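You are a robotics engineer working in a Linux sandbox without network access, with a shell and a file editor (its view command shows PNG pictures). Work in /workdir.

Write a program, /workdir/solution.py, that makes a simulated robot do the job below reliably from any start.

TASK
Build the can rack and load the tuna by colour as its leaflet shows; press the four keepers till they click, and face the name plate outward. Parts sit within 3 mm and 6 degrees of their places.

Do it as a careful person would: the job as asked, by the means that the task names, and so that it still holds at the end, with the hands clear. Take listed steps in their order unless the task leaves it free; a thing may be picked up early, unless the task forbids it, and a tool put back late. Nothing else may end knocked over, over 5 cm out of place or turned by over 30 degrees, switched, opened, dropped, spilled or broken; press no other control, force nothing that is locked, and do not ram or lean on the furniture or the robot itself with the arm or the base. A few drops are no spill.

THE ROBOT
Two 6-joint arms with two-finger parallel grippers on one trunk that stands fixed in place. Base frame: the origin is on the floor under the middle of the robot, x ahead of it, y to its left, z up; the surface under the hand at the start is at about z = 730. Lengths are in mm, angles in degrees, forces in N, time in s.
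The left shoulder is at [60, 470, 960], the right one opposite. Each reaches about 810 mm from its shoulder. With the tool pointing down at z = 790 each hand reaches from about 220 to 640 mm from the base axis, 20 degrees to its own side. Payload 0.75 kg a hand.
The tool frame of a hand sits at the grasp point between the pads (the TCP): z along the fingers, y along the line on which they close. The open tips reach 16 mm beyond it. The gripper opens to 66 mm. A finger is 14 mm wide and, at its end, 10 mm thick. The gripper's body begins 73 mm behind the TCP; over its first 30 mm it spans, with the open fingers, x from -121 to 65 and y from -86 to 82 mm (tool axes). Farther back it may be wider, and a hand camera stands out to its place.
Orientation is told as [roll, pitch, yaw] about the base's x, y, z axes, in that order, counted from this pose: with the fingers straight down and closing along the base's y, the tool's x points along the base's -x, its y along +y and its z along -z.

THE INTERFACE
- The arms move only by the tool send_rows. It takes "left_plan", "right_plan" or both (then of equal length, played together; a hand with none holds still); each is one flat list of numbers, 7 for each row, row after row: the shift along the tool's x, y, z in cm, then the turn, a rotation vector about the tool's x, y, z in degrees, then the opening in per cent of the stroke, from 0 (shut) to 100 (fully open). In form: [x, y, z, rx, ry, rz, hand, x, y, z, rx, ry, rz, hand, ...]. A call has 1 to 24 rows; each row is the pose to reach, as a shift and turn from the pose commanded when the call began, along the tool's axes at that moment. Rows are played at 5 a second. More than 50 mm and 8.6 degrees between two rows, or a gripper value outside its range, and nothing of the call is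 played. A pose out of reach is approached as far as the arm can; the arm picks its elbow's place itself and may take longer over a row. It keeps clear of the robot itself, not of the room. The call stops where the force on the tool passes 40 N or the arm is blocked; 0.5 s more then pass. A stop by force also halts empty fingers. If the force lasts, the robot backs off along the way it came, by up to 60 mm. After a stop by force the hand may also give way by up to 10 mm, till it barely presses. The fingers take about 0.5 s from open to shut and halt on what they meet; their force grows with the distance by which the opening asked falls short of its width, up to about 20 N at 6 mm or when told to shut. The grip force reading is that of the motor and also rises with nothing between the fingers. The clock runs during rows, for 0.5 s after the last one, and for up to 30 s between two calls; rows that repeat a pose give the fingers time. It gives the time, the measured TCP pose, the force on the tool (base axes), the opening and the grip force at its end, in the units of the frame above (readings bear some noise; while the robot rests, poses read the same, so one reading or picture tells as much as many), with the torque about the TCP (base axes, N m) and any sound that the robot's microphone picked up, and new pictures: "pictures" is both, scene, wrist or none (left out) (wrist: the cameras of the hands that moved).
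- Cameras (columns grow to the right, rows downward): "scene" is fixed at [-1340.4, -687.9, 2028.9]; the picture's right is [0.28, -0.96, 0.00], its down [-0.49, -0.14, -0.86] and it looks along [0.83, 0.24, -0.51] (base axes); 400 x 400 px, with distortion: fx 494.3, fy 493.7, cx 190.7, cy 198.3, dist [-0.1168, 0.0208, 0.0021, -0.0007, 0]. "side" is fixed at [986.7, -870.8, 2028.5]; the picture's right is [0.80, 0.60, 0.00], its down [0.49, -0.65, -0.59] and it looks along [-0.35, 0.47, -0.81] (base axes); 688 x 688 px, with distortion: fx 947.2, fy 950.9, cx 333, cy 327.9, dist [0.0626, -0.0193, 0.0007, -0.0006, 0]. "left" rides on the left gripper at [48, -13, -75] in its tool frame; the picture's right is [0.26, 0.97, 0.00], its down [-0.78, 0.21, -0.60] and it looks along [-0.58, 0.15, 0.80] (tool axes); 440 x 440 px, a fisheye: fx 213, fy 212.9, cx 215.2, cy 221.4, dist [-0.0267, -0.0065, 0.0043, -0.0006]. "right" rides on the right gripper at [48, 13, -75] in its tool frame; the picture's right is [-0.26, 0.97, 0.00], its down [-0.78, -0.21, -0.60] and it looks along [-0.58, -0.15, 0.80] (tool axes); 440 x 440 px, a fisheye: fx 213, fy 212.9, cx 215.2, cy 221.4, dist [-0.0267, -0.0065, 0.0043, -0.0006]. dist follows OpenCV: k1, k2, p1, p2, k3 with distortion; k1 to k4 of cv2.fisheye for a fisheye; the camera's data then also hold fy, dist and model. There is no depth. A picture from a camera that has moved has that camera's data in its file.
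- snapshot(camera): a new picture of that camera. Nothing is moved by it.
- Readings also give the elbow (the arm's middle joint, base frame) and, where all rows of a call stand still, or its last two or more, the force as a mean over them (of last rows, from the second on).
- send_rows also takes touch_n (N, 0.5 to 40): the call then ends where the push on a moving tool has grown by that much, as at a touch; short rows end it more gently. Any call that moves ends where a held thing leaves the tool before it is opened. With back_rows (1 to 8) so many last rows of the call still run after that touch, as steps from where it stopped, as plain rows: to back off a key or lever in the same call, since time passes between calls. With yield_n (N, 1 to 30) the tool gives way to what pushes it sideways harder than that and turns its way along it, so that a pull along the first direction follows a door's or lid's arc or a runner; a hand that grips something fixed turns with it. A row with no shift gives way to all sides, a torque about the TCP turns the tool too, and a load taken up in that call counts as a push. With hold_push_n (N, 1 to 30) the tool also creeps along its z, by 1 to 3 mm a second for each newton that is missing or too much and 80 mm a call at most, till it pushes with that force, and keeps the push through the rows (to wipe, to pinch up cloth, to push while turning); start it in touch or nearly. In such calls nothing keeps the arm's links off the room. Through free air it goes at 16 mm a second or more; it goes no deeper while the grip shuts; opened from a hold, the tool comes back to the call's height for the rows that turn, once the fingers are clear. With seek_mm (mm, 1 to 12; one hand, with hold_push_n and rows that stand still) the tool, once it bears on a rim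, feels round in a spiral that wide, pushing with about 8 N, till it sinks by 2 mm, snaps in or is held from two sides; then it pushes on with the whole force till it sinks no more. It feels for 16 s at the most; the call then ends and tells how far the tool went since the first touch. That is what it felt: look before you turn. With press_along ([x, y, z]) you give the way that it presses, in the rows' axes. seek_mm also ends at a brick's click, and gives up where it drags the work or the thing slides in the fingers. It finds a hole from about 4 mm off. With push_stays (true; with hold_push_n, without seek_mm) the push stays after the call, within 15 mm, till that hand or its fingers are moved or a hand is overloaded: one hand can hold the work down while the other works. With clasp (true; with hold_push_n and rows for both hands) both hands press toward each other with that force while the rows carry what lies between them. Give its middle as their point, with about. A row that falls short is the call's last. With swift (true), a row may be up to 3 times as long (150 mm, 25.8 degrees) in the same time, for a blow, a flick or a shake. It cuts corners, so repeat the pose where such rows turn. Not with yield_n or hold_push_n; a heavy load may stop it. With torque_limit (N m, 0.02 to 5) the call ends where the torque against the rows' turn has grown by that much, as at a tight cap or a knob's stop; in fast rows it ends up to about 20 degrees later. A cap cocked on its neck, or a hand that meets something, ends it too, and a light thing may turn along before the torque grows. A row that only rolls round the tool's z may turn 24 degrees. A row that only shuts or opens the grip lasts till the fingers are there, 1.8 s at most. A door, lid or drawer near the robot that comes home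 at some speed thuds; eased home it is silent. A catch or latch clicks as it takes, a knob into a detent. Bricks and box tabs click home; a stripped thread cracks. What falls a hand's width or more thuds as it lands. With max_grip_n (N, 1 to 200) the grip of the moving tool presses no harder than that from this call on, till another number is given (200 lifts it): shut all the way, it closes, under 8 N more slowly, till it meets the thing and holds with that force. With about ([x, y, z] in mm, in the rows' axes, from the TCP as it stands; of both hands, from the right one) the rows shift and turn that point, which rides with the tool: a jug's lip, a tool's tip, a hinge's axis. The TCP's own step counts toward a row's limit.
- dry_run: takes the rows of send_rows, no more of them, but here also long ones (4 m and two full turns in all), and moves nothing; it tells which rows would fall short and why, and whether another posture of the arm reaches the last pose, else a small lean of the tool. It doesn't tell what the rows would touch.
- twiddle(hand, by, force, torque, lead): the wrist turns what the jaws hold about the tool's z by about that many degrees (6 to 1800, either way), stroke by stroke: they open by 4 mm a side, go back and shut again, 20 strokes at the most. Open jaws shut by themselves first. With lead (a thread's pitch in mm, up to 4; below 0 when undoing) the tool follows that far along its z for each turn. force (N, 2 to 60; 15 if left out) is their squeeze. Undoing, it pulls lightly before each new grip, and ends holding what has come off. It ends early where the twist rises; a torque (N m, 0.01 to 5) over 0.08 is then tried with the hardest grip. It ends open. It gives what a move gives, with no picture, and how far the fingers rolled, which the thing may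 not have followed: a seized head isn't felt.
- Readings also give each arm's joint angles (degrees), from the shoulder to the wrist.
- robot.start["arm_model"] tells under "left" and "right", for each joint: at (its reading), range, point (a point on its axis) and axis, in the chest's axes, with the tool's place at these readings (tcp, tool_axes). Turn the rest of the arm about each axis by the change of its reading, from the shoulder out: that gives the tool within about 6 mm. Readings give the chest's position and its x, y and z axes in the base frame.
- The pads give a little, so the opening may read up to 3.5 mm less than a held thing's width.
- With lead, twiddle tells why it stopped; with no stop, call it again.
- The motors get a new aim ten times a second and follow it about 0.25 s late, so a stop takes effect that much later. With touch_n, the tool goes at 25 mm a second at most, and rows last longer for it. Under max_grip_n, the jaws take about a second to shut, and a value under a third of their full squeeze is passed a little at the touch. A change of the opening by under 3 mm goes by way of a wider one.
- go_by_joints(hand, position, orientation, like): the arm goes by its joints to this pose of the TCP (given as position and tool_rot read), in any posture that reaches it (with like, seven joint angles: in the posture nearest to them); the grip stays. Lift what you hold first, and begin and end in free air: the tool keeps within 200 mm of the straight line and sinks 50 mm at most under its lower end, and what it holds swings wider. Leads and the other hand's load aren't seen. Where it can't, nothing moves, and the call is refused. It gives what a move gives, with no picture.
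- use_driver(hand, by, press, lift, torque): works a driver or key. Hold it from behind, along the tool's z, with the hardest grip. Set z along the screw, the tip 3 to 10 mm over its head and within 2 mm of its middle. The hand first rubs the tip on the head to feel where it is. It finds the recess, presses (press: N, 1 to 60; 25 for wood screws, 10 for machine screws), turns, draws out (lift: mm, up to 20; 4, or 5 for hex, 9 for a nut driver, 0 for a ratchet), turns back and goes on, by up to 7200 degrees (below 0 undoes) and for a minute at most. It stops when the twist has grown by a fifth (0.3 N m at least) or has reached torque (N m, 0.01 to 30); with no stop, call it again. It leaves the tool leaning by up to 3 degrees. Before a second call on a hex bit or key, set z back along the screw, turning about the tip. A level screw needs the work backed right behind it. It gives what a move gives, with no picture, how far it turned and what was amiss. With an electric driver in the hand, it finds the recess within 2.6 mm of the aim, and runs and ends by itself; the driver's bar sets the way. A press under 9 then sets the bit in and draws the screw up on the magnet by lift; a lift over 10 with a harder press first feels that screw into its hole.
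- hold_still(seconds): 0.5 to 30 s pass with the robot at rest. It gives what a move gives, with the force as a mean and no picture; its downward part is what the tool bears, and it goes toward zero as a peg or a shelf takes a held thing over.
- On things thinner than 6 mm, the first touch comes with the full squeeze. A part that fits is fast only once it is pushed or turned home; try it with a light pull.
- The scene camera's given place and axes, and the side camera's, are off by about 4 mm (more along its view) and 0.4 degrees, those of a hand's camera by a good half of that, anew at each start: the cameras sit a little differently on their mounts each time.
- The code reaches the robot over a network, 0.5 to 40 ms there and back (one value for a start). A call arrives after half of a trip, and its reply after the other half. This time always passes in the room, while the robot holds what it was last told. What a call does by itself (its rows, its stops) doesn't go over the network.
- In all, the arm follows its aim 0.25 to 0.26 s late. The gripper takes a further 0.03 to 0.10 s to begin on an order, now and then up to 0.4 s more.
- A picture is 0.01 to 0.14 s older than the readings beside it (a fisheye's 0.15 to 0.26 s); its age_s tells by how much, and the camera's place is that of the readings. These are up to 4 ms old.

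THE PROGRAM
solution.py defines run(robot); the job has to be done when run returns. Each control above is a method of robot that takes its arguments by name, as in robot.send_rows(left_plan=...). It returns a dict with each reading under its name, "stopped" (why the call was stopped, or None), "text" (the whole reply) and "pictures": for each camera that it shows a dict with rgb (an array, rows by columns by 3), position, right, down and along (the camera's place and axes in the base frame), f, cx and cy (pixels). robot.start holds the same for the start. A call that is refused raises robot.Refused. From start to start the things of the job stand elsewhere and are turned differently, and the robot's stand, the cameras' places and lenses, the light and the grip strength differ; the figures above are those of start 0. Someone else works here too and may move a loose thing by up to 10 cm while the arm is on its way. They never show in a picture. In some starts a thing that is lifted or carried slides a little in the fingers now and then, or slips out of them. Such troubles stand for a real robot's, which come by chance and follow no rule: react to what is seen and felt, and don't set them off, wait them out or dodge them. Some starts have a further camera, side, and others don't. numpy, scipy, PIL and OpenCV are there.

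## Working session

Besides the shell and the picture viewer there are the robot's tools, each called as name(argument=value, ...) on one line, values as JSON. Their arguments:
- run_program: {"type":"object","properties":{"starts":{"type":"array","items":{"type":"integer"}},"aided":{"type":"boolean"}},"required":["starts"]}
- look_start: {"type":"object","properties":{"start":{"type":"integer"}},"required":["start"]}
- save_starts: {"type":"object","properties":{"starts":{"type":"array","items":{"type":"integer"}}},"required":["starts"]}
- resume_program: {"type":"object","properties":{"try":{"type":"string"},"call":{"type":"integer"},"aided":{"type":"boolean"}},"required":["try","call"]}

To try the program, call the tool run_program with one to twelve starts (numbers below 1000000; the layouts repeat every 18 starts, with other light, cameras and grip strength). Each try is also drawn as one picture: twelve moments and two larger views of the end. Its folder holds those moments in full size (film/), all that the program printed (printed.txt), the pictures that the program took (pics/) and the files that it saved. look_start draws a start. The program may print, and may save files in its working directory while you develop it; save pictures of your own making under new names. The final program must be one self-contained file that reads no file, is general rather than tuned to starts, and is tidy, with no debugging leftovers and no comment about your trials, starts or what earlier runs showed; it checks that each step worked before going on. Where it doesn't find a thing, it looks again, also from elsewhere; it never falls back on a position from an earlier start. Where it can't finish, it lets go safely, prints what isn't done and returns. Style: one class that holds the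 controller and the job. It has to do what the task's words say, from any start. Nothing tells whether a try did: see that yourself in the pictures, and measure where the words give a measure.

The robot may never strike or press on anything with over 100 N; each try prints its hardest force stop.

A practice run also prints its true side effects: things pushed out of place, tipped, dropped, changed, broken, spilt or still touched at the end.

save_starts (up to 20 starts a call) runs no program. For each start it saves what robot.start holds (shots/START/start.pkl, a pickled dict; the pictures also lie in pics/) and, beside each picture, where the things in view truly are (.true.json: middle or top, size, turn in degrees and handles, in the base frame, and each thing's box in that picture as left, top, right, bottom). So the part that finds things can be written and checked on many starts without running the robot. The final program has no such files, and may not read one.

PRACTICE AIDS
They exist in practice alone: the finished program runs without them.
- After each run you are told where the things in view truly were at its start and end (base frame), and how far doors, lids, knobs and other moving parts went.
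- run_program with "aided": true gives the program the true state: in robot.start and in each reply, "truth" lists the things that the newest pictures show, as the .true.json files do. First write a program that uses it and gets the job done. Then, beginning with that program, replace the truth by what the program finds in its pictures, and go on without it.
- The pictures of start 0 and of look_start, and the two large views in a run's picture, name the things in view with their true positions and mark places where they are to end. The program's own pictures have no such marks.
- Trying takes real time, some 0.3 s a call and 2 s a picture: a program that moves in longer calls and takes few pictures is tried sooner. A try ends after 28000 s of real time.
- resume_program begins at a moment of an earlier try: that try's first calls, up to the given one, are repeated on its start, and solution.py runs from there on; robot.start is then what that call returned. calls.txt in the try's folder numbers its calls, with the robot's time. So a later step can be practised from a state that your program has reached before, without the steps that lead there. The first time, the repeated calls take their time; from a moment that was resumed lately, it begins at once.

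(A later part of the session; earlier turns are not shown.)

```bash
cd /workdir && cat src/f_parts.py src/j4_plan.py
```

```text
# ---------------------------------------------------------------- the parts of the kit

MAT = 12.0
GROOVE, SLOT = 12.0, 12.0  # depths
PANEL = (56, 6, 32)
LOW, HIGH = 42.0, 87.0  # a side's steps


def skews(outward, rate, others=(0,)):
    """Ways to turn the tool off a grasp: degrees away from the shoulder, about its x and about its z; and the cost."""
    signed = sorted({*others, *np.negative(others)})
    rows = np.array([(a, 0, 0) for a in range(2, outward + 1, 2)] + [(0, b, c) for b in signed for c in signed], float)
    return np.column_stack([rows, rate * np.linalg.norm(rows, axis=1)])


LOOSE = skews(16, 0.3, (0, 6, 12, 20, 28, 36))  # a part that lies free turns to fit the fingers


def new_kind(name, shape, rests, **facts):
    """A sort of part. `rests` are its ways to lie, as a turn and the height of its origin; the first is on its stand."""
    kind = Record(
        name=name, shape=shape, rests=[pose(Z * height, turn(by)) for by, height in rests], count=1, stand=None,
        symmetries=[np.eye(4)], rolls=False, weight=0.15, centre=np.zeros(3), grasps=[],
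        least=60,  # pixels of edge that a picture has to show
        match=0.45, sure=0.55,  # the merit of a fit where the part is expected, and anywhere
        paint=0.6, doubt=(2.0, 1.5),  # the share in its colour; how unsure its height and tilt are at first
        label=None, colours={}, twins=[np.eye(4)],  # colours with the way that they face; poses with the same outline
        lift=25.0, entry=8.0, push=2.0,  # how far it has to rise off its stand and to sink into its place, and how hard
        long=None, ends=0 * X,  # the corner of its foot that goes in first; its ends
        taking=skews(16, 0.6), setting=skews(0, 0))  # how far aslant it may be taken off its stand and set into its place
    vars(kind).update(facts)
    kind.symmetries = np.array(kind.symmetries)
    rim = np.unique(np.vstack([shape.corners, shape.edges[::5, 0]]).round(), axis=0)
    kind.balls = np.column_stack([rim, np.zeros(len(rim))])[distinct(rim, 9, 90)]
    return kind


def add_grasps(kind, points, closing, approach, leans, width, short=0.0, dip=0.0, cost=0.0):
    """Grips on the points, or so far short of them, leaning about the closing axis, as far as the hand fits.

    The hand is sent `dip` deeper than that, so that the tips touch the ground beside a thin part.
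    """
    for point, lean, flip in itertools.product(points, leans, (1, -1)):
        along = turn(closing * lean) @ approach
        axes = np.array([np.cross(flip * closing, along), flip * closing, along]).T
        tool = pose(point - axes @ (PAD + short * Z), axes)
        if room(moved(tool, hand_balls(width + 3)), [(kind.shape, np.eye(4))]) > 0:
            kind.grasps.append(Record(number=len(kind.grasps), tool=tool, width=width, dip=dip, cost=cost))


def rolls(step):
    return [pose(axes=turn(Y * roll)) @ pose(yaw=yaw) for roll in range(0, 360, step) for yaw in (0, 180)]


def plinth_kind():
    """Origin in the middle of its top; x points away from the name slot."""
    shape = add_block(new_shape('red'), (-94, -128, -20), (94, 128, 0))
    add_outline(shape, -94, 94, -128, 128, 1)
    add_outline(shape, -87.3, -82.2, -60.5, 60.5, -1)
    for y in (-112, 112):
        add_outline(shape, -74.35, 82.35, y - 7.5, y + 7.5, -1)
    return new_kind('plinth', shape, [(0 * Z, 20)], doubt=(0.5, 0.15), least=200, match=0.28)


def mat_kind():
    shape, rim = add_block(new_shape('green'), (-168, -408, -MAT), (168, 408, 0)), new_shape('')
    add_outline(shape, -168, 168, -408, 408, 1, 8)
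    for side in (-1, 1):
        add_block(rim, (168 * side - 4, -412, -MAT), (168 * side + 4, 412, 0))
        add_block(rim, (-172, 408 * side - 4, -MAT), (172, 408 * side + 4, 0))
    return new_kind('mat', shape, [], rim=rim, spots=np.mgrid[-150:151:15, -390:391:15, :1].reshape(3, -1).T)


def furniture():
    """The table, and the robot's own platform with the bases of its arms."""
    shape = add_block(new_shape(''), (150, -900, TABLE - 60), (1200, 900, TABLE))
    for y in (-470, 470):
        add_block(shape, (-40, y - 85, 840), (145, y + 85, 1010))
    return add_block(shape, (-240, -612, 768), (187, 612, 852))


def surroundings():
    """The pale table round the mat, and the leaflet that leans back behind it, in the mat's frame."""
    shape = new_shape('white')
    for x0, y0, x1, y1 in ((-400, -700, 500, -408), (-400, -408, -168, 408), (168, -408, 500, 408)):
        add_block(shape, (x0, y0, -MAT - 1), (x1, y1, -MAT))
    return add_solid(shape, [(x, y, z) for x, z in ((200, -MAT), (355, 260), (400, 260), (400, -MAT)) for y in (-185, 250)])


def side_kind():
    """Origin in the middle of its foot; x points to the high step."""
    shape, profile = new_shape('white'), [(-78, 0)]
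    for hole, top in ((-39, LOW), (39, HIGH)):
        add_block(shape, (hole - 39, -6, 0), (hole + 39, 6, top - 12))
        for a, b in ((-39, -29.5), (-18.5, 18.5), (29.5, 39)):
            add_block(shape, (hole + a, -6, top - 12), (hole + b, 6, top))
        add_circle(shape, np.array([hole, 0, top]), Z, 2.8, 12, 'hole')
        notch = ((-6.65, 0), (-5.5, 3), (-5.5, 12), (5.5, 12), (5.5, 3), (6.65, 0))
        profile += [(hole - 39, top), *((hole + n + x, top - z) for n in (-24, 24) for x, z in notch), (hole + 39, top)]
    points = np.array([(x, 0, z) for x, z in profile + [(78, 0)]], float)
    normals = unit(np.cross(np.roll(points, -1, 0) - points, Y))
    for a, b, before, normal in zip(points, np.roll(points, -1, 0), np.roll(normals, 1, 0), normals):
        for face in (-Y, Y):
            add_line(shape, a + 6 * face, b + 6 * face, normal, face)
        if np.cross(before, normal)[1] > 0.7:
            add_line(shape, a - 6 * Y, a + 6 * Y, before, normal)
    kind = new_kind('side', shape, [(0 * Z, 4), (X * 90, 6), (X * -90, 6)], count=2, weight=0.8, long=78 * X, ends=78 * X, push=4.0, entry=GROOVE, taking=skews(16, 2.5),
                    centre=np.array([13.6, 0, 36]), stand=add_block(new_shape(''), (-52, -20, -4), (52, 20, 13)))
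    add_grasps(kind, [(x, 0, z) for x, z in ((-63, 20), (-39, 30), (-12, 27), (14, 42), (14, 60), (39, 70), (62, 58))],
               Y, -Z, range(-75, 76, 15), 12)
    for face in (Y, -Y):
        add_grasps(kind, [(-39, 0, LOW / 2)], Z, face, range(-45, 46, 15), LOW, 5.0)
    return kind


def rod_kind():
    shape = new_shape('black')
    add_drum(shape, -120, 120, 5)
    for y in range(-100, 101, 50):
        add_drum(shape, y - 3.5, y + 3.5, 8.7)
        add_tube(shape, y - 3.5, y + 3.5, 8.7, 4)
        for end in (-Y, Y):
            add_circle(shape, y * Y + 3.5 * end, end, 8.7, 24, 'rim')
    kind = new_kind('rod', shape, [(0 * Z, 17), (0 * Z, 8.7)], count=4, weight=0.6, ends=112 * Y, push=0.5, entry=12.0, lift=28.0, rolls=True, symmetries=rolls(10),
                    stand=add_block(new_shape(''), (-25, -110, -17), (25, 110, -12)))
    add_grasps(kind, [25 * Y, 75 * Y], X, -Z, range(-60, 61, 20), 10)
    add_grasps(kind, [25 * Y], X, -Z, (-35, 35), 10, 4.0, cost=3.0)
    return kind


def keeper_kind():
    """Origin under the middle of its bar, where it bears on the side."""
    shape = new_shape('dark')
    add_box(shape, (-34, -6, 0), (34, 6, 11))
    add_box(shape, (-11, 6.2, -12), (11, 9.2, 11))
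    add_box(shape, (-11, -9.2, -12), (11, -6.2, 11))
    kind = new_kind('keeper', shape, [(0 * Z, 12), (X * 90, 9.2), (X * 180, 11)], count=4, lift=28.0, doubt=(4.0, 6.0), paint=0.65, match=0.36, entry=12.0, setting=skews(2, 3.0), push=3.0,
                    symmetries=[np.eye(4), pose(yaw=180)])
    add_grasps(kind, [3 * Z], Y, -Z, range(0, 76, 15), 18.4)
    add_grasps(kind, [(4, 0, 4)], Y, -Z, (45, 53, 61), 18.4, 4.0, cost=1.5)
    add_grasps(kind, [(8, 0, 5.5)], Y, -Z, (61, 69), 18.4, 3.5, cost=2.5)
    add_grasps(kind, [-6 * Z], Y, Z, range(0, 61, 15), 18.4)
    add_grasps(kind, [(25, 0, 5.5)], Y, -Z, range(-15, 106, 15), 12, 2.5)
    add_grasps(kind, [(25, 0, 4)], Y, Z, range(-60, 16, 15), 12, 4.0)
    add_grasps(kind, [(25, 0, 5.5)], Z, -X, range(-90, 91, 15), 11, 3.0)
    tips = [pose(11 * Z, turn(by) @ DOWN) @ pose(yaw=yaw) @ pose((-PAD[0], 0, -TIP)) for yaw in (0, 90)
            for by in itertools.product((-30, -15, 0, 15, 30), (0, 15, 30), [0])]
    kind.presses = [Record(number=-1, tool=tool, width=0, cost=0.0) for tool in tips]
    return kind


def plate_kind():
    """Origin in the middle of its foot; the name faces along -x."""
    shape = new_shape('white')
    add_box(shape, (-1.5, -60, 0), (1.5, 60, 36))
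    panel = np.array([(-1.5, -PANEL[0], PANEL[1]), (-1.5, -PANEL[0], PANEL[2]), (-1.5, PANEL[0], PANEL[2]), (-1.5, PANEL[0], PANEL[1])])
    for a, b in zip(panel, np.roll(panel, -1, axis=0)):
        add_line(shape, a, b, -X, -X, unit(np.cross(X, b - a)))
    label = np.array([[(1.5 * face, y, z), face * X] for face in (-1, 1)
                      for y in (-53, -50, -47, -44, 44, 47, 50, 53) for z in range(10, 30, 3)])
    kind = new_kind('plate', shape, [(0 * Z, 4), (Y * 90, 1.5), (Y * -90, 1.5)], centre=18 * Z, label=label, colours={'blue': -X, 'white': X}, twins=[np.eye(4), pose(yaw=180)], paint=0.3, long=60 * Y, ends=60 * Y, entry=SLOT,
                    stand=add_block(new_shape(''), (-14, -35, -4), (14, 35, 10)))
    add_grasps(kind, [(0, y, 26) for y in (-48, -25, 0, 25, 48)], X, -Z, range(-75, 76, 15), 3)
    for face in (X, -X):
        add_grasps(kind, [(0, y, 18) for y in (-30, 30)], Z, face, range(-30, 31, 15), 36, 9.0, 2.5)
    return kind


def can_kind():
    shape = new_shape('colour')
    add_drum(shape, -16.5, 16.5, 32.5)
    add_tube(shape, -11.5, 11.5, 31.8, 8)
    for end in (-Y, Y):
        add_circle(shape, 11.5 * end, end, 31.8, 64, 'band')
    label = np.array([[31.8 * out + y * Y, out] for out in (turn(Y * a) @ X for a in range(0, 360, 6)) for y in (-9, -3, 3, 9)])
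    kind = new_kind('can', shape, [(0 * Z, 36.7), (0 * Z, 32.5), (X * 90, 16.5)], count=8, colours=dict.fromkeys(HUES, 0 * X), sure=0.75, setting=skews(8, 0.6), label=label, weight=1.0, lift=45.0, entry=22.0, push=0.5, rolls=True,
                    symmetries=rolls(15), stand=add_block(new_shape(''), (-36, -31, -37), (36, 31, -22)))
    add_grasps(kind, [11 * Z, 17 * Z, 23 * Z], Y, -Z, [0], 33)
    add_grasps(kind, [27 * Z], Y, -Z, [0], 33, cost=2.0)
    add_grasps(kind, [(0, 10, 18)], X, -Y, range(-30, 31, 15), 59.5, cost=15.0)
    return kind


def leaflet():
    """The places to fill, step by step, in the plinth's frame."""
    places = [('side', None, (4, y, -GROOVE)) for y in (-112, 112)]
    steps = ((43, HIGH - GROOVE), (-35, LOW - GROOVE))
    places += [('rod', None, (x + notch, 0, z - 7)) for x, z in steps for notch in (24, -24)]
    places += [('keeper', None, (x, y, z)) for x, z in steps for y in (112, -112)]
    places += [('plate', None, (-84.3, 0, -SLOT))]
    for (x, z), colours in zip(steps, (('blue', 'yellow'), ('red', 'green'))):
        places += [('can', colours[y < 0], (x, y, z - 7 + 28.8)) for y in (25, 75, -25, -75)]
    places = [Record(number=number, name=name, colour=colour, local=pose(at), base=None, part=None, unlatched=False) for number, (name, colour, at) in enumerate(places)]
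    for place in places:
        if place.name == 'keeper':
            place.base = places[int(place.local[1, 3] > 0)]
    return places


def twist(kind, grip, tools):
    """What it costs that the weight of a part, gripped so, turns it between the fingers at these tool poses."""
    torque = np.cross(apply(inv(grip), kind.centre) - PAD, tools[..., 2, :3])
    return kind.weight * np.abs(torque[..., 1]) / 25 + np.linalg.norm(torque, axis=-1) / 50


def unrolled(kind, at, like):
    """The pose `at`, for a round part rolled about its axis to be most like the other."""
    return at @ pose(axes=turn(Y * turn_vector(inv(at) @ like)[1])) if kind.rolls else at


def squared(held, grip):
    """A part's pose in the tool's frame once the shutting fingers have centred it and laid its faces to theirs."""
    closing, point = held[:3, :3] @ grip[:3, 1], apply(held @ grip, PAD)
    flat = pose(point * (1, 0, 1), turn(np.degrees(np.cross(closing, Y))))
    return flat @ pose(-point) @ held


def seating(kind, attempt):
    """Steps from over a place into it, in its frame. A long foot goes in by one corner and slides home."""
    aside = 0.8 * (attempt > 1) * turn(Z * 137 * attempt) @ X
    if kind.long is None:
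        return [pose(aside + (kind.entry + 4) * Z), pose(aside)]
    corner = kind.long * (-1) ** attempt
    along = unit(corner)
    tilt = turn(np.cross(Z, along) * np.degrees(4 / np.linalg.norm(corner)))
    stages = ((-3, 4, tilt), (-3, -4, tilt), (2, -4.5, tilt), (1.5, -5.5, None), (0, -kind.entry, None))
    return [pose(corner + aside + slide * along + (kind.entry + height) * Z, axes) @ pose(-corner) for slide, height, axes in stages]


def misfit(kind, at):
    """The shift and the turn by which a part at this pose, in its place's frame, is off."""
    nearest = max(at @ kind.symmetries, key=np.trace)
    return at[:3, 3], turn_vector(unrolled(kind, nearest, np.eye(4)))

    # ------------------------------------------------------------ choosing grasps

    def stations(self, arm, part, at, grasps, skews, lenience=0.0):
        """For each grasp, the cheapest way for the arm to hold the part at `at`, or in a pose like it."""
        kind, things = part.kind, self.things(part)
        exact = at @ kind.symmetries @ np.array([grasp.tool for grasp in grasps])[:, None]
        outward = unit(np.cross(Z, np.einsum('...ji,...j', exact[..., :3, :3], exact[..., :3, 3] - arm.shoulder)))
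        slants = turns(outward[:, :, None] * skews[:, :1] + skews[:, 1:3] @ (X, Z))
        slants[..., :3, 3] = -0.12 * np.abs(skews[:, 1:2]) * Z
        tools = exact[:, :, None] @ pose(PAD) @ slants @ pose(-PAD)
        qs = self.joints(arm, np.stack([tools, tools @ pose(-45 * Z), pose(kind.lift * Z) @ tools], axis=-3))
        costs = strain(qs[..., 0, :], lenience) + skews[:, 3] + 1 + tools[..., 2, 2] + 0.002 * np.abs(qs[..., 0, :] - arm.q).max(axis=-1)
        costs[(tools[..., 2, 2] > -0.15) | np.isinf(strain(qs, lenience + 2).sum(axis=-1)) | (np.ptp(qs, axis=-2).max(axis=-1) > 40)] = np.inf
        costs += [grasp.cost + twist(kind, grasp.tool, tool) for grasp, tool in zip(grasps, tools)]
        found = []
        for grasp, tool, q, cost in sorted(zip(grasps, tools, qs, costs), key=lambda entry: entry[3].min()):
            best = Record(cost=min([option.cost for option in found], default=np.inf) + 9, grasp=None)
            for k in zip(*np.unravel_index(np.argsort(cost, axis=None)[:60], cost.shape)):
                if cost[k] + 1.2 >= best.cost:
                    break
                for play in np.minimum((22, 15, 10, 6), OPEN - grasp.width):
                    balls = np.vstack([self.balls(arm, stop, grasp.width + play) for stop in (*q[k], q[k][:2].mean(axis=0))])
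                    space = room(balls, things, 12)
                    if space > 3 or space < play / -2:
                        break
                if space > 0.5 - lenience / 2:
                    total = cost[k] + 4 / (max(space, 0) + 1) + 6 / play + max(0, 8 - apart(balls, self.clutter())) / 2
                    if total < best.cost:
                        best = Record(cost=total, arm=arm, part=part, grasp=grasp, symmetry=kind.symmetries[k[0]], play=play, tool=inv(at) @ tool[k])
            found += [best] if best.grasp else []
        return found

    def meeting(self, kind, giver, given, taken, things):
        """The cheapest way to pass a part from the giver's grasp to the other hand's in the air; or None."""
        taker, grips = self.other(giver), kind.symmetries @ taken.tool
        lines = (given.tool - grips)[:, :3] @ (0, 0, -200, 1) * giver.side
        wide = np.linalg.norm(lines, axis=1)
        if wide.max() < 220:
            return None
        level = turns(unit(np.cross(lines, Y)) * np.degrees(np.arccos(unit(lines)[:, 1:2].clip(-1, 1))))
        ats = turns(np.outer(range(0, 360, 30), Y))[:, None] @ level
        ats[..., :3, 3] = (min(self.where(self.plinth)[0, 3] - 70, 470), 0, 950) - (ats @ grips @ (*PAD, 1))[..., :3]
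        costs, qs = np.where(wide < 220, np.inf, (400 - wide) / 150), []
        for arm, tools, grasp in ((giver, ats @ given.tool, given), (taker, ats @ grips, taken)):
            near, far = self.joints(arm, np.array([tools, tools @ pose(-55 * Z)]))
            costs = costs + (strain(near) + strain(far)) / 2 + twist(kind, grasp.tool, tools)
            costs[np.abs(near - far).max(axis=-1) > 35] = np.inf
            qs.append(near)
        costs += 0.002 * np.abs(qs[0] - giver.q).max(axis=-1)
        held, best = moved(given.tool, hand_balls(round(given.width + 12))), Record(cost=np.inf)
        for n in np.argsort(costs.min(axis=0)):
            k = costs[:, n].argmin(), n
            if costs[k] + 2.4 >= best.cost:
                break
            space = min(apart(held, moved(grips[n] @ pose(-back * Z), hand_balls(round(taken.width + 16)))) for back in (0, 20))
            cost = costs[k] + 2 + 12 / (space + 1) if space > 4 else np.inf
            if cost < best.cost:
                balls = [self.balls(giver, qs[0][k], OPEN), self.balls(taker, qs[1][k], OPEN), moved(ats[k], kind.balls)]
                if room(np.vstack(balls), things) > 20:
                    best = Record(cost=cost, arm=taker, grasp=taken, symmetry=kind.symmetries[n], play=16, tool=grips[n], at=ats[k])
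        return best if best.cost < np.inf else None

    def as_held(self, part):
        return Record(number=-1, tool=inv(part.local), width=part.width, cost=0.0)

    def plan(self, parts, place):
        """A chain of steps that takes one of the parts to the place: the hold, passes, the setting down. Or None."""
        return self.cheapest(parts, self.goal(place), 0.0) or self.cheapest(parts, self.goal(place), 3.0)

    def cheapest(self, parts, goal, lenience):
        part, kind = parts[0], parts[0].kind
        ends = [end for arm in self.arms for end in self.stations(arm, part, goal, kind.grasps, kind.setting, lenience)]
        if part.parent in self.arms:
            starts = [Record(cost=0.0, arm=part.parent, part=part, grasp=self.as_held(part))]
            for end in self.stations(part.parent, part, goal, [starts[0].grasp], kind.setting, 3.0):
                end.cost += 4 * part.refused - 2
                ends.append(end)
        else:
            stood = [fixture.parent for fixture in self.fixtures]
            starts = [start for part in parts for arm in self.arms for start in
                      self.stations(arm, part, self.where(part), kind.grasps, kind.taking if part in stood else LOOSE, lenience)]
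            for start in starts:
                tried = start.part.tried.count((start.arm.name, start.grasp.number))
                start.cost += 3 * (tried + start.part.failures + 1 - start.part.share)
        return self.search(part, starts, ends) if starts and ends else None

    def search(self, part, starts, ends):
        """Best-first search for the cheapest chain from a start to an end. A pass is worked out when its turn comes."""
        kind, things, order = part.kind, self.things(), itertools.count()
        endings, reached, queue = {(end.arm.name, id(end.grasp)): end for end in ends}, set(), []

        def enqueue(chain, arm, grasp, pending):
            ending = endings.get((arm.name, id(grasp)), Record(cost=np.inf))
            hope = min(ending.cost, *(end.cost + PASS * (1 + (end.arm is arm)) for end in ends))
            heapq.heappush(queue, (sum(step.cost for step in chain) + PASS * pending + hope, next(order), chain, arm, grasp, pending))

        for start in starts:
            enqueue([start], start.arm, start.grasp, False)
        while queue:
            _, _, chain, arm, grasp, pending = heapq.heappop(queue)
            key = arm and (arm.name, id(grasp))
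            if key is None:
                return chain
            if key in reached:
                continue
            if pending:
                step = self.meeting(kind, chain[-1].arm, chain[-1].grasp, grasp, things)
                if step:
                    step.cost += grasp.cost + 3 * part.tried.count((arm.name, grasp.number))
                    enqueue([*chain, step], arm, grasp, False)
                continue
            reached.add(key)
            if key in endings:
                whole = [*chain, endings[key]]
                heapq.heappush(queue, (sum(step.cost for step in whole), next(order), whole, None, None, False))
            for taken in kind.grasps if len(chain) < 4 else ():
                enqueue(chain, self.other(arm), taken, True)
        return None
```

```bash
cd /workdir && cat src/j5_skills.py src/j6_job.py
```

```text
    # ------------------------------------------------------------ handling the parts

    def goal(self, place):
        """Where a place is; one that rests on another goes with that one's part."""
        if place.base and place.base.part:
            return self.where(place.base.part) @ inv(place.base.local) @ place.local
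        return self.where(self.plinth) @ place.local

    def grab(self, part, step):
        """Bring the hand to the part, correcting by sight, and shut it. Whether it holds the part."""
        arm, grasp, first, giver = step.arm, step.grasp, self.where(part), part.parent
        offered = giver in self.arms

        def tool(back):
            return unrolled(part.kind, self.where(part), first) @ step.tool @ pose(-back * Z)

        def sighted(needed):
            seen = self.check(arm, part)
            return part.parent is giver and (offered or (seen if needed else seen is not False))

        near = next(back for back in range(4, 200, 4) if room(moved(tool(back), hand_balls(0)[:66]), [(part.shape, first)]) > 5)
        arm.grip = min(grasp.width + step.play, OPEN)
        if self.travel(arm, tool(max(45, near + 10)), not offered):
            stages = [near] * (near < 32) + [0]
            if (all(sighted(True) and self.settle(arm, tool(back), step.play / 5) for back in stages)
                    and sighted(False) and self.settle(arm, tool(0), min(step.play / 4, 2.5), True)):
                if grasp.dip and not offered:
                    self.drive(arm, [self.joints(arm, tool(-grasp.dip))], [0 * Z])
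                at = unrolled(part.kind, self.where(part), first) @ step.symmetry
                self.set_grip(arm, 0)
                if abs(arm.width + 0.7 - grasp.width) < min(3.5, 0.6 * grasp.width):
                    self.take_up(arm, part, grasp, at)
                    return True
                self.set_grip(arm, max(arm.width, grasp.width) + step.play)
            self.back_off(arm, 45)
        part.tried.append((arm.name, grasp.number))
        return False

    def take_up(self, arm, part, grasp, at):
        """From now on the part, which was at `at` before the fingers shut, rides with this hand."""
        hand = self.where(arm)
        self.leave_stand(part)
        self.believe(part, arm, hand @ squared(inv(hand) @ at, grasp.tool), (1.5, 0.4, 1.5), (1, 2, 1), hand @ pose(PAD))
        arm.load, part.width, part.handled, part.lost, part.refused = part, grasp.width, True, False, 0

    def back_off(self, arm, distance):
        """Draw the hand back along its fingers, or as far as the arm allows."""
        return any(self.glide(arm, self.where(arm) @ pose(-share * distance * Z), 15) for share in (1, 0.7, 0.4))

    def holds(self, arm, *marks):
        """Whether the hand still holds its part; a picture tells how."""
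        if arm.load:
            self.check(arm, arm.load, *marks)
        return arm.load is not None

    def lose(self, arm):
        """The hand's part has slipped out; it is to be looked for below."""
        part, arm.load = arm.load, None
        below = pose((*apply(self.where(part), part.shape.middle)[:2], TABLE + MAT), yaw=yaw_of(self.where(part)))
        self.believe(part, None, below @ part.kind.rests[-1], 20, 20)
        part.lost, part.tried = True, []

    def pick(self, step):
        arm, part = step.arm, step.part
        if self.grab(part, step):
            part.home = inv(self.where(self.mat)) @ self.where(part)
            self.glide(arm, shifted(self.where(arm), part.kind.lift * Z), 8)
            self.holds(arm)
        else:
            part.lost, part.failures = True, part.failures + 1

    def hand_over(self, part, step):
        """Pass the part to the other hand in the air."""
        giver, taker, width = part.parent, step.arm, part.width
        offer = step.at @ inv(part.local)
        if apart(self.laden_balls(giver, self.joints(giver, offer)), self.laden_balls(taker, taker.q)) < 60:
            self.park(taker)
        if self.travel(giver, offer, False) and self.holds(giver) and self.grab(part, step):
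            giver.load = None
            self.set_grip(giver, width + 12)
            self.back_off(giver, 60)
            self.park(giver)
            self.holds(taker)
        elif giver.load:
            part.failures += 0.5
            self.park(taker)

    def put(self, part, place, step):
        """Carry the part over its place, line it up by sight and seat it. Whether it sits."""
        arm, kind, first = part.parent, part.kind, part.local
        marks = [self.plinth] + [other.part for other in self.places if other.part and other.name in ('side', 'rod')]

        def tool(by):
            return self.goal(place) @ by @ step.tool @ first @ inv(unrolled(kind, part.local, first))

        def lined_up(by):
            for _ in range(3):
                if not (self.glide(arm, tool(by)) and self.holds(arm, *marks)):
                    return False
                if np.linalg.norm(apply(self.where(arm), PAD) - apply(tool(by), PAD)) < 2.5:
                    break
            return True

        def hovering():
            return self.travel(arm, tool(pose((kind.entry + 22) * Z))) and self.holds(arm, *marks)

        if not hovering() or (self.plinth.misses and not (self.check_plinth(arm) and hovering())):
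            return False
        for attempt in range(4):
            way, clicks = seating(kind, attempt), self.clicks
            if not lined_up(way[0]):
                break
            self.seat(arm, [tool(by) for by in way], kind.push)
            for push in (16, 28) if place.name == 'keeper' else ():
                if arm.load and self.clicks == clicks and self.height(part, place) < 7.5:
                    self.seat(arm, [tool(way[-1])], push)
            if not self.holds(arm, *marks):
                break
            aside = kind.rolls * abs(self.offset(part, place)[0][1])
            if self.clicks > clicks or (place.name != 'keeper' and self.height(part, place) < 2.8 and aside < 1.4 + 0.3 * attempt):
                place.unlatched = False
                self.let_go(arm, step.play, 5.0 * (place.name == 'keeper'))
                return True
        if arm.load:
            self.glide(arm, shifted(self.where(arm), (kind.entry + 10) * Z), 8)
        return False

    def check_plinth(self, arm):
        """Clear the view and see whether the plinth is where it was; if not, look for it."""
        self.park(arm)
        middle = self.where(self.plinth)[:3, 3]
        view = self.look_at(middle, 280, 10)
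        return (view and self.observe(view, self.plinth) and self.plinth.share > 0.55) or self.find_plinth(middle) is not None

    def seat(self, arm, tools, push):
        """Go slowly through the tool poses and end by pushing down with this force."""
        stops = [stop for a, b in zip([self.where(arm), *tools], tools) for stop in between(a, b, 1.5, 1.0)]
        ramp = np.linspace(0, 1, int(push / 3) + 3)[1:]
        pushes = np.outer(np.r_[np.zeros(len(stops)), ramp], -push * Z)
        return self.drive(arm, [self.joints(arm, stop) for stop in stops + stops[-1:] * len(ramp)], pushes)

    def offset(self, part, place):
        return misfit(part.kind, inv(self.goal(place)) @ self.where(part))

    def height(self, part, place):
        """How far the part's highest end stands above where it belongs."""
        return apply(inv(self.goal(place)) @ self.where(part), np.outer((1, -1), part.kind.ends))[:, 2].max()

    def let_go(self, arm, play, push=0.0):
        """Ease the hand's push to this force, open it and draw it back."""
        part, arm.load = arm.load, None
        self.drive(arm, [arm.q], [-push * Z])
        self.believe(part, self.plinth, self.where(part), 1.5, 1.5)
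        self.set_grip(arm, part.width + min(play, 12))
        self.back_off(arm, 55)

    def set_down(self, part):
        """Put a held part back where it was, or else on a free spot of the mat."""
        arm, kind, things, mat = part.parent, part.kind, self.things(), self.where(self.mat)
        rests = [*kind.rests[::-1], pose(axes=self.where(part)[:3, :3])]
        rests = [shifted(rest, -apply(rest, kind.shape.corners)[:, 2].min() * Z) for rest in rests]
        spots = sorted(self.mat.kind.spots[::3], key=lambda spot: np.linalg.norm(apply(mat, spot) - self.where(part)[:3, 3]))
        ats = (mat @ pose(spot, yaw=yaw) @ rest for spot in spots for yaw in range(0, 360, 45) for rest in rests)
        clear = (at for at in ats if room(moved(shifted(at, 20 * Z), kind.balls), things) > 19)
        for at in itertools.islice(itertools.chain([mat @ part.home], clear), 400):
            for step in self.stations(arm, part, at, [self.as_held(part)], kind.taking, 3.0):
                way = [at @ by for by in seating(kind, 0)] if at[2, 2] > 0.99 else [at]
                if self.travel(arm, shifted(at, (kind.lift + 5) * Z) @ step.tool) and self.seat(arm, [stop @ step.tool for stop in way], 1.0):
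                    self.let_go(arm, step.play)
                    self.believe(part, None, self.where(part), 3, 3)
                if not arm.load:
                    return

    def sits(self, part, place):
        shift, angle = self.offset(part, place)
        return (np.abs(shift) < (3.5, 2.2 if place.name == 'can' else 2.8, 3.5)).all() and np.linalg.norm(angle) < 5

    def judge(self, arm, part, place):
        """Count the place as filled if the part is seen to sit in it, or was heard to latch."""
        latched = place.name == 'keeper'
        seen = self.check(arm, part, self.plinth)
        for tilt, heading in ((25, 0), (25, 45), (25, -45)):
            if latched or (seen and self.sits(part, place)):
                break
            view = self.look_at(self.goal(place)[:3, 3], 230, tilt, heading)
            if view:
                self.observe(view, self.plinth)
                seen = self.observe(view, part, SLACKS)
        if latched:
            self.believe(part, self.plinth, self.goal(place), 0.7, 1.0)
        if latched or (seen and self.sits(part, place)):
            part.place, place.part = place, part
        else:
            part.place, place.part, part.lost, part.failures = None, None, not seen, part.failures + 1

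    def press(self, place):
        """Push a keeper home with the shut fingertips; one that is home already stays silent."""
        part = place.part
        steps = [step for arm in self.arms for step in self.stations(arm, part, self.goal(place), part.kind.presses, skews(0, 0), 3.0)]
        for step in sorted(steps, key=lambda step: step.cost)[:3]:
            arm, clicks = step.arm, self.clicks
            arm.grip = 0

            def tool(height):
                return self.goal(place) @ pose(height * Z) @ step.tool

            if self.travel(arm, tool(40)):
                self.check(arm, place.base.part, self.plinth, part)
                pressed = self.settle(arm, tool(7), 1.5) and self.seat(arm, [tool(0)], 18)
                borne = np.linalg.norm(self.where(arm)[:3, 3] - tool(0)[:3, 3]) < 9
                self.back_off(arm, 45)
                if self.clicks > clicks or (pressed and borne):
                    place.unlatched = False
                    return

    # ------------------------------------------------------------ the job

    def survey(self):
        """Find the plinth, the mat and the parts on and beside it."""
        view = self.find_plinth((530, -30))
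        if view is None:
            return False
        self.lay_mat(view)
        standing = ['rod', 'side', 'plate', 'can']
        for number, look in enumerate(TOUR + ROUND[:10]):
            if number < len(TOUR) or self.lacking(standing):
                self.look_over(*look, self.lacking(standing) + [self.kinds['keeper']], 'standing')
        return True

    def loose(self, place):
        """The parts that could fill the place; if one of them is in a hand, only that."""
        parts = [part for part in self.parts if part.kind.name == place.name and place.colour in (None, part.colour)]
        return [part for part in parts if part.parent in self.arms] or [part for part in parts if not part.place and part.failures < 9]

    def fetch(self, place, parts):
        """Pick up the part that gets to the place best, or first take a closer look at one."""
        lost, astray = [part for part in parts if part.lost], [part for part in parts if part.handled]
        steps = None if lost else astray and self.plan(astray, place) or self.plan(parts, place)
        if steps is None:
            part = min(lost or parts, key=lambda part: part.failures)
            part.failures += 3 * (not lost)
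            self.inspect(part)
        elif place.name == 'keeper' and not steps[0].part.inspected:
            self.inspect(steps[0].part)
        else:
            self.pick(steps[0])

    def deliver(self, place, part):
        """Take a held part one stage nearer to its place; where that keeps failing, it is set down for a new start."""
        arm, failures, steps = part.parent, part.failures, self.plan([part], place)
        if steps and len(steps) > 2:
            self.hand_over(part, steps[1])
        elif steps and self.put(part, place, steps[1]):
            self.judge(arm, part, place)
        else:
            part.failures, part.refused = part.failures + 1, part.refused + 1
        if arm.load and (steps is None or part.failures // 4 > failures // 4):
            self.set_down(part)

    def fill(self, place):
        """Bring a fitting part to the place, stage by stage, from however things stand."""
        looks = ((look, way) for tour in (TOUR, ROUND) for way in ('lying', 'tumbled') for look in tour)
        for _ in range(30):
            while not (place.part or self.loose(place)) and (search := next(looks, None)):
                self.look_over(*search[0], [self.kinds[place.name]], search[1])
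            parts = self.loose(place)
            if place.part or not parts:
                break
            if parts[0].parent in self.arms:
                self.deliver(place, parts[0])
            else:
                self.fetch(place, parts)
        if all(other.part for other in self.places if other.name == place.name):
            for phantom in [part for part in self.parts if part.kind.name == place.name and not part.place]:
                self.forget(phantom)
        for keeper in self.places:
            if keeper.part and keeper.unlatched:
                self.press(keeper)
        return place.part is not None

    def review(self):
        """Look at the rack from both sides; a part that was seen amiss and never in its place is counted as not done."""
        verdicts = {place.number: [] for place in self.places}
        for y in (-60, 60):
            view = self.look_at(apply(self.where(self.plinth), (-20, y, 60)), 260, 25)
            for place in self.places if view and self.observe(view, self.plinth) else ():
                if place.name in ('can', 'plate'):
                    seen = self.observe(view, place.part, SLACKS)
                    verdicts[place.number] += [] if seen is None else [seen and self.sits(place.part, place)]
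        for place in self.places:
            if verdicts[place.number] and not any(verdicts[place.number]):
                self.judge(view.arm, place.part, place)
        return all(place.part for place in self.places)

    def work(self):
        if self.survey():
            for _ in range(3):
                if not all(self.fill(place) for place in self.places) or self.review():
                    break

    def finish(self):
        """Empty the hands, take them away and tell what is not done."""
        for arm in self.arms:
            if arm.load:
                self.set_down(arm.load)
            self.park(arm)
        undone = [f"{place.colour or ''} {place.name} at {place.local[:2, 3].round().tolist()}".strip()
                  for place in self.places if place.unlatched or not place.part]
        print('Not done: ' + ', '.join(undone) if undone else 'The rack is built and loaded.')


def run(robot):
    job = Job(robot)
    try:
        job.work()
    except robot.Refused as refusal:
        print('A call was refused:', refusal)
    job.finish()
```

```bash
cd /workdir && cat src/j2_drive.py src/j3_find.py
```

```text
    # ------------------------------------------------------------ driving the arms

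    def listen(self, reply):
        """Count the clicks; after a pop, any of the keepers may have come loose."""
        for line in reply['text'].splitlines():
            if line.startswith('heard'):
                self.clicks += 'snap' in line or 'click' in line
                for place in self.places if 'pop' in line else ():
                    place.unlatched = place.name == 'keeper'

    def read(self, reply):
        """Take in a call's readings; a hand that has moved has a new wobble. False if a part was dropped."""
        self.listen(reply)
        for arm in self.arms:
            q = angles(arm, tool_pose(reply, arm.name))
            moved_by = np.abs(q - arm.q).max()
            if moved_by > 0.3:
                kept = 0.9 * np.exp(-moved_by / 40)
                arm.local = nudged(np.eye(4), kept * gap(arm.local, np.eye(4)))
                self.cov[arm.slot] *= kept
                self.cov[:, arm.slot] *= kept
                self.cov[arm.slot, arm.slot] += np.diag(WOBBLE ** 2) * (1 - kept ** 2)
            arm.q, arm.width, arm.readings = q, reply[arm.name + '_width'], reply[arm.name + '_joint angles']
        emptied = [arm for arm in self.arms if arm.load and arm.grip == 0 and arm.width < 0.4 * arm.load.width]
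        for arm in emptied:
            self.lose(arm)
        return not emptied

    def aim_for(self, arm, q, push):
        """What to command so that the joints read q while the tool pushes with this force."""
        sag, play = lag(arm, q)
        tool = chain(arm, q)[0]
        if arm.load:
            sag = sag + give(arm, q, -arm.load.kind.weight * Z, apply(tool @ arm.load.local, arm.load.kind.centre))
        return chain(arm, q - sag + arm.way * play + arm.trim + give(arm, q, push, apply(tool, PAD)))[0]

    def synchronise(self, arm):
        """Rows count from the pose last commanded, which is unknown at the start and after a stop."""
        arm.way = np.zeros(6)
        aim = self.aim_for(arm, arm.q, 0 * Z)
        told = Rotation.from_matrix(aim[:3, :3] @ DOWN).as_euler('xyz', degrees=True)
        with contextlib.suppress(self.robot.Refused):
            reply = self.robot.go_by_joints(hand=arm.name, position=aim[:3, 3].tolist(), orientation=told.tolist(),
                                            like=list(arm.readings))
            arm.in_step = not reply['stopped']
            self.read(reply)
        arm.aim = aim if arm.in_step else chain(arm, arm.q)[0]

    def play(self, arm, aims):
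        """Send tool poses as rows, long steps in parts. False if a call was stopped, fell short or dropped a part."""
        aims = [aim for a, b in zip([arm.aim, *aims], aims) for aim in between(a, b, 48, 8.3)]
        for first in range(0, len(aims), 24):
            batch = aims[first:first + 24]
            steps, arm.aim = [inv(arm.aim) @ aim for aim in batch], batch[-1]
            rows = [float(x) for step in steps for x in (*step[:3, 3] / 10, *turn_vector(step), 100 * arm.grip / OPEN)]
            reply = self.robot.send_rows(**{arm.name + '_plan': rows})
            halted = reply['stopped'] or 'out of reach' in reply['text']
            arm.in_step = arm.in_step and not halted
            if not self.read(reply) or halted:
                return False
        return True

    def drive(self, arm, path, pushes=None):
        """Go through these readings of the joints, allowing for sag and friction. Free moves trim that allowance."""
        if not arm.in_step:
            self.synchronise(arm)
        if not all(usable(q) for q in path) or np.abs(np.diff([arm.q, *path], axis=0)).max() > 40:
            return False
        before = now = arm.q
        aims = []
        for q, push in zip(path, np.zeros((len(path), 3)) if pushes is None else pushes):
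            moving = np.abs(q - now) > 0.04
            arm.way, now = np.where(moving, np.sign(q - now), arm.way), np.where(moving, q, now)
            aims.append(self.aim_for(arm, q, push))
        if not self.play(arm, aims + aims[-1:]):
            return False
        if pushes is not None:
            return True
        if np.abs(path[-1] - arm.q).max() > 4:
            arm.in_step = False
            return False
        followed = (arm.q - before) * arm.way > 0.1
        arm.trim += followed * np.clip(path[-1] - arm.q, -0.5, 0.5) * (0.15, 0.25, 0.25, 0.1, 0.1, 0.1)
        return True

    def glide(self, arm, tool, speed=12.0):
        """Take the tool to this pose on a straight line, by `speed` mm a row."""
        return self.drive(arm, [self.joints(arm, stop) for stop in between(self.where(arm), tool, speed, speed / 3)])

    def set_grip(self, arm, width):
        arm.grip = min(width, OPEN)
        if not arm.in_step:
            self.synchronise(arm)
        self.play(arm, [arm.aim] * 2)

    def balls(self, arm, q, width):
        """Balls that fill the hand and the forearm."""
        tool, origins, _ = chain(arm, q + arm.offsets)
        forearm = np.column_stack([origins[2] + np.outer(np.arange(6) / 5, origins[4] - origins[2]), np.full(6, 42)])
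        return np.vstack([moved(tool @ arm.local, hand_balls(round(width))), forearm])

    def laden_balls(self, arm, q):
        balls = self.balls(arm, q, arm.width)
        return np.vstack([balls, moved(self.hand_at(arm, q) @ arm.load.local, arm.load.kind.balls)]) if arm.load else balls

    def route(self, arm, goal):
        """Corners of a free way through joint space, or None. It keeps high above the mat if it can."""
        things, other = self.things(), np.vstack([self.laden_balls(self.other(arm), self.other(arm).q), self.clutter()])
        up = np.array([0, -1, 0.3, 0, 0, 0])

        def spaces(q):
            balls = self.laden_balls(arm, q)
            return np.array([room(balls, things), 0.6 * apart(balls, other), min(balls[:, 2] - balls[:, 3]) - TABLE - 75])

        def free(corners, heeded):
            if any(strain(q) == np.inf for q in corners[1:-1]):
                return False
            path = paced(arm, corners, 18)
            gone = 14.0 * np.arange(len(path))[:, None]
            needed = np.minimum(22, np.minimum(ends[0] + 0.15 * gone, ends[1] + 0.15 * gone[::-1]) - 3)
            return all((spaces(path[k]) > needed[k])[:heeded].all() for k in self.random.permutation(len(path)))

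        def retreats(q):
            stops = [self.joints(arm, self.hand_at(arm, q) @ pose(-back * Z)) for back in (50, 100)]
            return [[]] + [[stop] for stop in stops + [q + by * up for by in (6, 12, 20, 32)] if np.abs(stop - q).max() < 45]

        ends = spaces(arm.q), spaces(goal)
        vias = [a + b for a, b in itertools.product(retreats(arm.q), retreats(goal))]
        vias += [[(arm.q + goal) / 2 + by * up] for by in (6, 12, 20, 32)]
        vias.sort(key=lambda via: len(paced(arm, [arm.q, *via, goal], 31)))
        vias += [[q + 15 * up + self.random.normal(size=6) * (12, 10, 15, 15, 15, 15) for q in (arm.q, goal)] for _ in range(60)]
        ways = [[arm.q, *via, goal] for via in vias]
        return next((way for heeded, count in ((3, 40), (2, None)) for way in ways[:count] if free(way, heeded)), None)

    def travel(self, arm, tool, park_other=True):
        """Take the tool to this pose through free air."""
        goal, other = self.joints(arm, tool), self.other(arm)
        if not usable(goal):
            return False
        if park_other and apart(self.laden_balls(arm, goal), self.laden_balls(other, other.q)) < 90:
            self.park(other)
        corners = self.route(arm, goal)
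        if corners is None and park_other and self.park(other):
            corners = self.route(arm, goal)
        return corners is not None and self.drive(arm, paced(arm, corners, 31))

    def park(self, arm):
        tool = pose((400, 400 * arm.side, 1010), DOWN)
        return np.abs(self.joints(arm, tool) - arm.q).max() < 5 or self.travel(arm, tool, False)

    def settle(self, arm, tool, within, there=False):
        """Go to the pose, unless nearly `there`, and again while the fingertips rest farther than this from it."""
        for attempt in range(3):
            if (attempt or there) and np.linalg.norm(apply(self.where(arm), PAD) - apply(tool, PAD)) < within:
                break
            if not self.glide(arm, tool):
                return False
        return True

    # ------------------------------------------------------------ finding the parts

    def viewpoint(self, arm, target, distance, sight):
        """Cost and tool pose for a look at the target, as nearly along `sight` as the arm allows."""
        options = []
        for tilt, heading, roll in itertools.product(range(0, 61, 10), range(-80, 81, 20), range(-180, 180, 30)):
            axes = turn(Z * heading) @ turn(-Y * tilt) @ DOWN
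            off = np.degrees(np.arccos(min(1, axes[:, 2] @ sight)))
            if off < 45 and (tilt or not heading):
                tool = pose(target - distance * axes[:, 2], axes @ turn(Z * roll) @ turn(Y * 12)) @ pose(-arm.mount[:3, 3])
                q = self.joints(arm, tool)
                options.append((off + 10 * strain(q) + 0.06 * np.abs(q - arm.q).max(), q, tool))
        things, clutter = self.things(), self.clutter()
        for cost, q, tool in sorted(options, key=lambda option: option[0]):
            if cost < np.inf and room(balls := self.balls(arm, q, OPEN), things) > 25 and apart(balls, clutter) > 15:
                return cost, tool
        return np.inf, None

    def look_at(self, target, distance, tilt=20, heading=0, arms=None):
        """A view of the target by the empty hand that gets there best, or None."""
        sight = turn(Z * heading) @ turn(-Y * tilt) @ -Z
        options = [(*self.viewpoint(arm, target, distance, sight), arm) for arm in arms or self.arms if not arm.load]
        for cost, tool, arm in sorted(options, key=lambda option: option[0] - 0.02 * option[2].side * target[1]):
            arm.grip = OPEN
            if tool is not None and self.travel(arm, tool):
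                return self.picture(arm)
        return None

    def floor(self, places, anywhere=True):
        """The height of the ground at these places; nan where no part is looked for, on the mat or anywhere near it."""
        if self.mat is None:
            return np.full(len(places), TABLE + MAT)
        places = np.column_stack([places[:, :2], np.full(len(places), TABLE)])
        on_mat = apply(inv(self.where(self.mat)), places)[:, :2]
        x, y = (np.abs(on_mat) - self.mat.shape.corners[-1, :2]).T
        beside = anywhere & (x < np.where(on_mat[:, 0] < 0, 30, 90)) & (y < 170)
        heights = np.where(np.maximum(x, y) < 0, TABLE + MAT, np.where(beside, TABLE, np.nan))
        if self.plinth in self.parts:
            inside = np.abs(apply(inv(self.where(self.plinth)), places)[:, :2]) < self.plinth.shape.corners[-1, :2]
            heights[inside.all(axis=1)] += 20 if anywhere else np.nan
        return heights

    def taken(self, kind, at, itself=None):
        """Whether a part there would lie inside one that is known."""
        others = [part for part in self.parts if part not in (self.mat, itself) and not part.lost]
        things, middle = [(part.shape, self.where(part)) for part in others], apply(at, kind.shape.middle)
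        things += [(stand.shape, self.where(stand)) for stand in self.fixtures if stand.parent in others and stand.parent.kind is not kind]
        twins = [apply(self.where(part), kind.shape.middle) for part in others if part.kind is kind]
        return (room(moved(at, kind.balls), things) < -5 or room(np.array([[*middle, 0]]), things) < 1
                or any(np.linalg.norm(twin - middle) < 20 for twin in twins))

    def candidates(self, view, kind, way, doubt):
        """Fits, best first, of parts of this kind that the view shows whole: 'standing', 'lying' any way or 'tumbled'."""
        camera, screens, fits = self.camera(view.arm), self.screens(view.arm, None), []
        root = np.kron(np.eye(2), camera[:3, :3].T) * np.r_[4, 4, doubt[0], doubt[1], doubt[1], 150 / kind.shape.radius]
        if kind.shape.look == 'dark':
            view = masked(view, [(self.mat.kind.rim, inv(camera) @ self.where(self.mat))])
        unknown = masked(view, [(part.shape, inv(camera) @ self.where(part)) for part in self.parts if part.kind.grasps and not part.lost])
        floor, tumbled = functools.partial(self.floor, anywhere=way != 'standing'), way == 'tumbled'
        for rest in {'standing': kind.rests[:1], 'lying': kind.rests, 'tumbled': kind.rests[bool(kind.stand):]}[way]:
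            for rough, twin in itertools.product(sweep(unknown, kind.shape, rest, camera, floor, 2 * kind.count + 8, tumbled), kind.twins):
                rough, at = rough @ twin, inv(camera) @ rough @ twin
                if self.taken(kind, rough) or in_view(view, kind.shape, at, screens) < 0.55:
                    continue
                stand = [(kind.stand, at)] if kind.stand and rest is kind.rests[0] else []
                fit = fit_shape(view, kind.shape, at, root @ root.T, screens + stand)
                if fit.seen < kind.least or fit.paint < kind.paint or fit.weakest < 0.3 or (kind.name == 'rod' and not fit.whole):
                    continue
                fit.colour = label_colour(view, kind, fit.at, screens + stand) if kind.colours else None
                fit.at, fit.stands = camera @ fit.at, bool(stand)
                if not tumbled:
                    fit.at = pose((*fit.at[:2, 3], rough[2, 3]), turn(Z * yaw_of(fit.at[:3, :3] @ rough[:3, :3].T)) @ rough[:3, :3])
                if fit.merit > kind.sure + 0.07 * tumbled + 0.2 * (fit.colour == 'white') and (fit.colour or not kind.colours):
                    fits.append(fit)
        return sorted(fits, key=lambda fit: -fit.merit - 0.3 * fit.weakest)

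    def discover(self, view, kind, way):
        """Add the parts of this kind that the view shows and that are not known yet."""
        found, doubt = [], (10, 7) if way == 'tumbled' else kind.doubt
        for fit in self.candidates(view, kind, 'lying' if way == 'standing' and not kind.stand else way, doubt):
            if not self.taken(kind, fit.at) and len(found) < kind.count:
                part = self.add_part(kind, fit.at, (8, 8, doubt[0]), (doubt[1], doubt[1], 4))
                part.colour = fit.colour
                if fit.stands:
                    self.fixtures.append(Record(shape=kind.stand, parent=part, local=np.eye(4)))
                if self.observe(view, part):
                    found.append(part)
                else:
                    self.forget(part)
        return found + self.discover(view, kind, way) if found and self.lacking([kind.name]) else found

    def forget(self, part):
        self.parts = [other for other in self.parts if other is not part]
        self.fixtures = [fixture for fixture in self.fixtures if fixture.parent is not part]

    def recognise(self, view):
        """Learn from all known things in the view; a loose part that is missed twice running is forgotten."""
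        for part in list(self.parts):
            seen = self.observe(view, part) if part.parent not in self.arms else None
            at = inv(self.camera(view.arm)) @ self.where(part)
            plain = seen is False and in_view(view, part.shape, at, self.screens(view.arm, part)) > 0.8 and np.linalg.norm(at[:3, 3]) < 340
            part.misses = 0 if seen else part.misses + plain
            if part.misses >= 2 and not (part.place or part.lost or part.parent in self.arms) and part not in (self.plinth, self.mat):
                self.forget(part)

    def find_plinth(self, near):
        """Look for the plinth round this place; what stands on it is believed to go with it. The view that shows it, or None."""
        kind, known = self.kinds['plinth'], self.parts
        for x, y in ((0, 0), (-60, 0), (60, 0), (0, -120), (0, 120), (0, -240), (0, 240), (-120, 0)):
            view = self.look_at(np.array([near[0] + x, near[1] + y, TABLE + MAT]), 300, 10)
            self.parts = [part for part in known if not self.plinth or self.plinth not in (part, part.parent)]
            fits = self.candidates(view, kind, 'lying', (10, 3)) if view else []
            self.parts = known
            if fits:
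                self.plinth = self.plinth or self.add_part(kind, fits[0].at, 0, 0)
                self.believe(self.plinth, None, fits[0].at, (15, 15, 0.5), (0.15, 0.15, 4), pose(fits[0].at[:3, 3]))
                if self.observe(view, self.plinth):
                    return view
        return None

    def lay_mat(self, view):
        """The mat lies across the table, somewhere under the plinth."""
        self.mat = self.add_part(mat_kind(), pose((*self.where(self.plinth)[:2, 3], TABLE + MAT)), (35, 20, 0.5), (0.1, 0.1, 1.5))
        self.fixtures.append(Record(shape=surroundings(), parent=self.mat, local=np.eye(4)))
        self.observe(view, self.mat)
        spots = np.mgrid[-200:300:20, -600:-200:20, 23:124:20, 14:15].reshape(4, -1).T
        self.unexplored = spots[(spots[:, 0] > 190) | (spots[:, 1] < -430)]

    def lacking(self, names):
        return [self.kinds[name] for name in names if sum(part.kind.name == name for part in self.parts) < self.kinds[name].count]

    def look_over(self, spot, tilt, heading, kinds, way):
        """Look at a spot of the mat for parts of these kinds."""
        view = self.look_at(apply(self.where(self.mat), (*spot, 0)), 280, tilt, heading)
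        if view:
            self.recognise(view)
            for kind in kinds:
                self.discover(view, kind, way)

    def inspect(self, part):
        """Find a loose part anew from close by, however it lies now; failing that, look round its place."""
        kind, target = part.kind, apply(self.where(part), part.shape.middle)
        looks = [(110 + 1.4 * kind.shape.radius, 30, 0), (280, 10, 0)] + [(280, 30, -50), (280, 30, 50), (380, 10, 0)] * part.lost
        self.leave_stand(part)
        for number, (distance, tilt, heading) in enumerate(looks):
            view = self.look_at(target, distance, tilt, heading)
            if view:
                self.forget(part)
                self.recognise(view)
                found = self.discover(view, kind, 'lying')
                found = found or self.discover(view, kind, 'tumbled') if part.lost and part.handled and number < 4 else found
                found = [new for new in found if kind.name != 'can' or new.colour == part.colour]
                for new in sorted(found, key=lambda new: np.linalg.norm(apply(self.where(new), kind.shape.middle) - target))[:1]:
                    if part.lost or np.linalg.norm(apply(self.where(new), kind.shape.middle) - target) < 25:
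                        vars(new).update(tried=part.tried, handled=part.handled, inspected=not (part.lost and number),
                                         failures=part.failures + (number and not part.lost))
                        return
        self.forget(part)

    def leave_stand(self, part):
        for fixture in self.fixtures:
            if fixture.parent is part:
                fixture.parent, fixture.local = self.mat, inv(self.where(self.mat)) @ self.where(part)

    def check(self, arm, part, *marks):
        """Take a picture and learn from it, first where the marks are. Whether the part was seen."""
        view = self.picture(arm)
        for mark in marks:
            self.loosen(mark, (0.15, 0.15, 0), 0.1 if mark.place else (0, 0, 0.03))
            mark.misses = (mark.misses + 1) * (self.observe(view, mark) is False)
        return self.observe(view, part, SLACKS)
```

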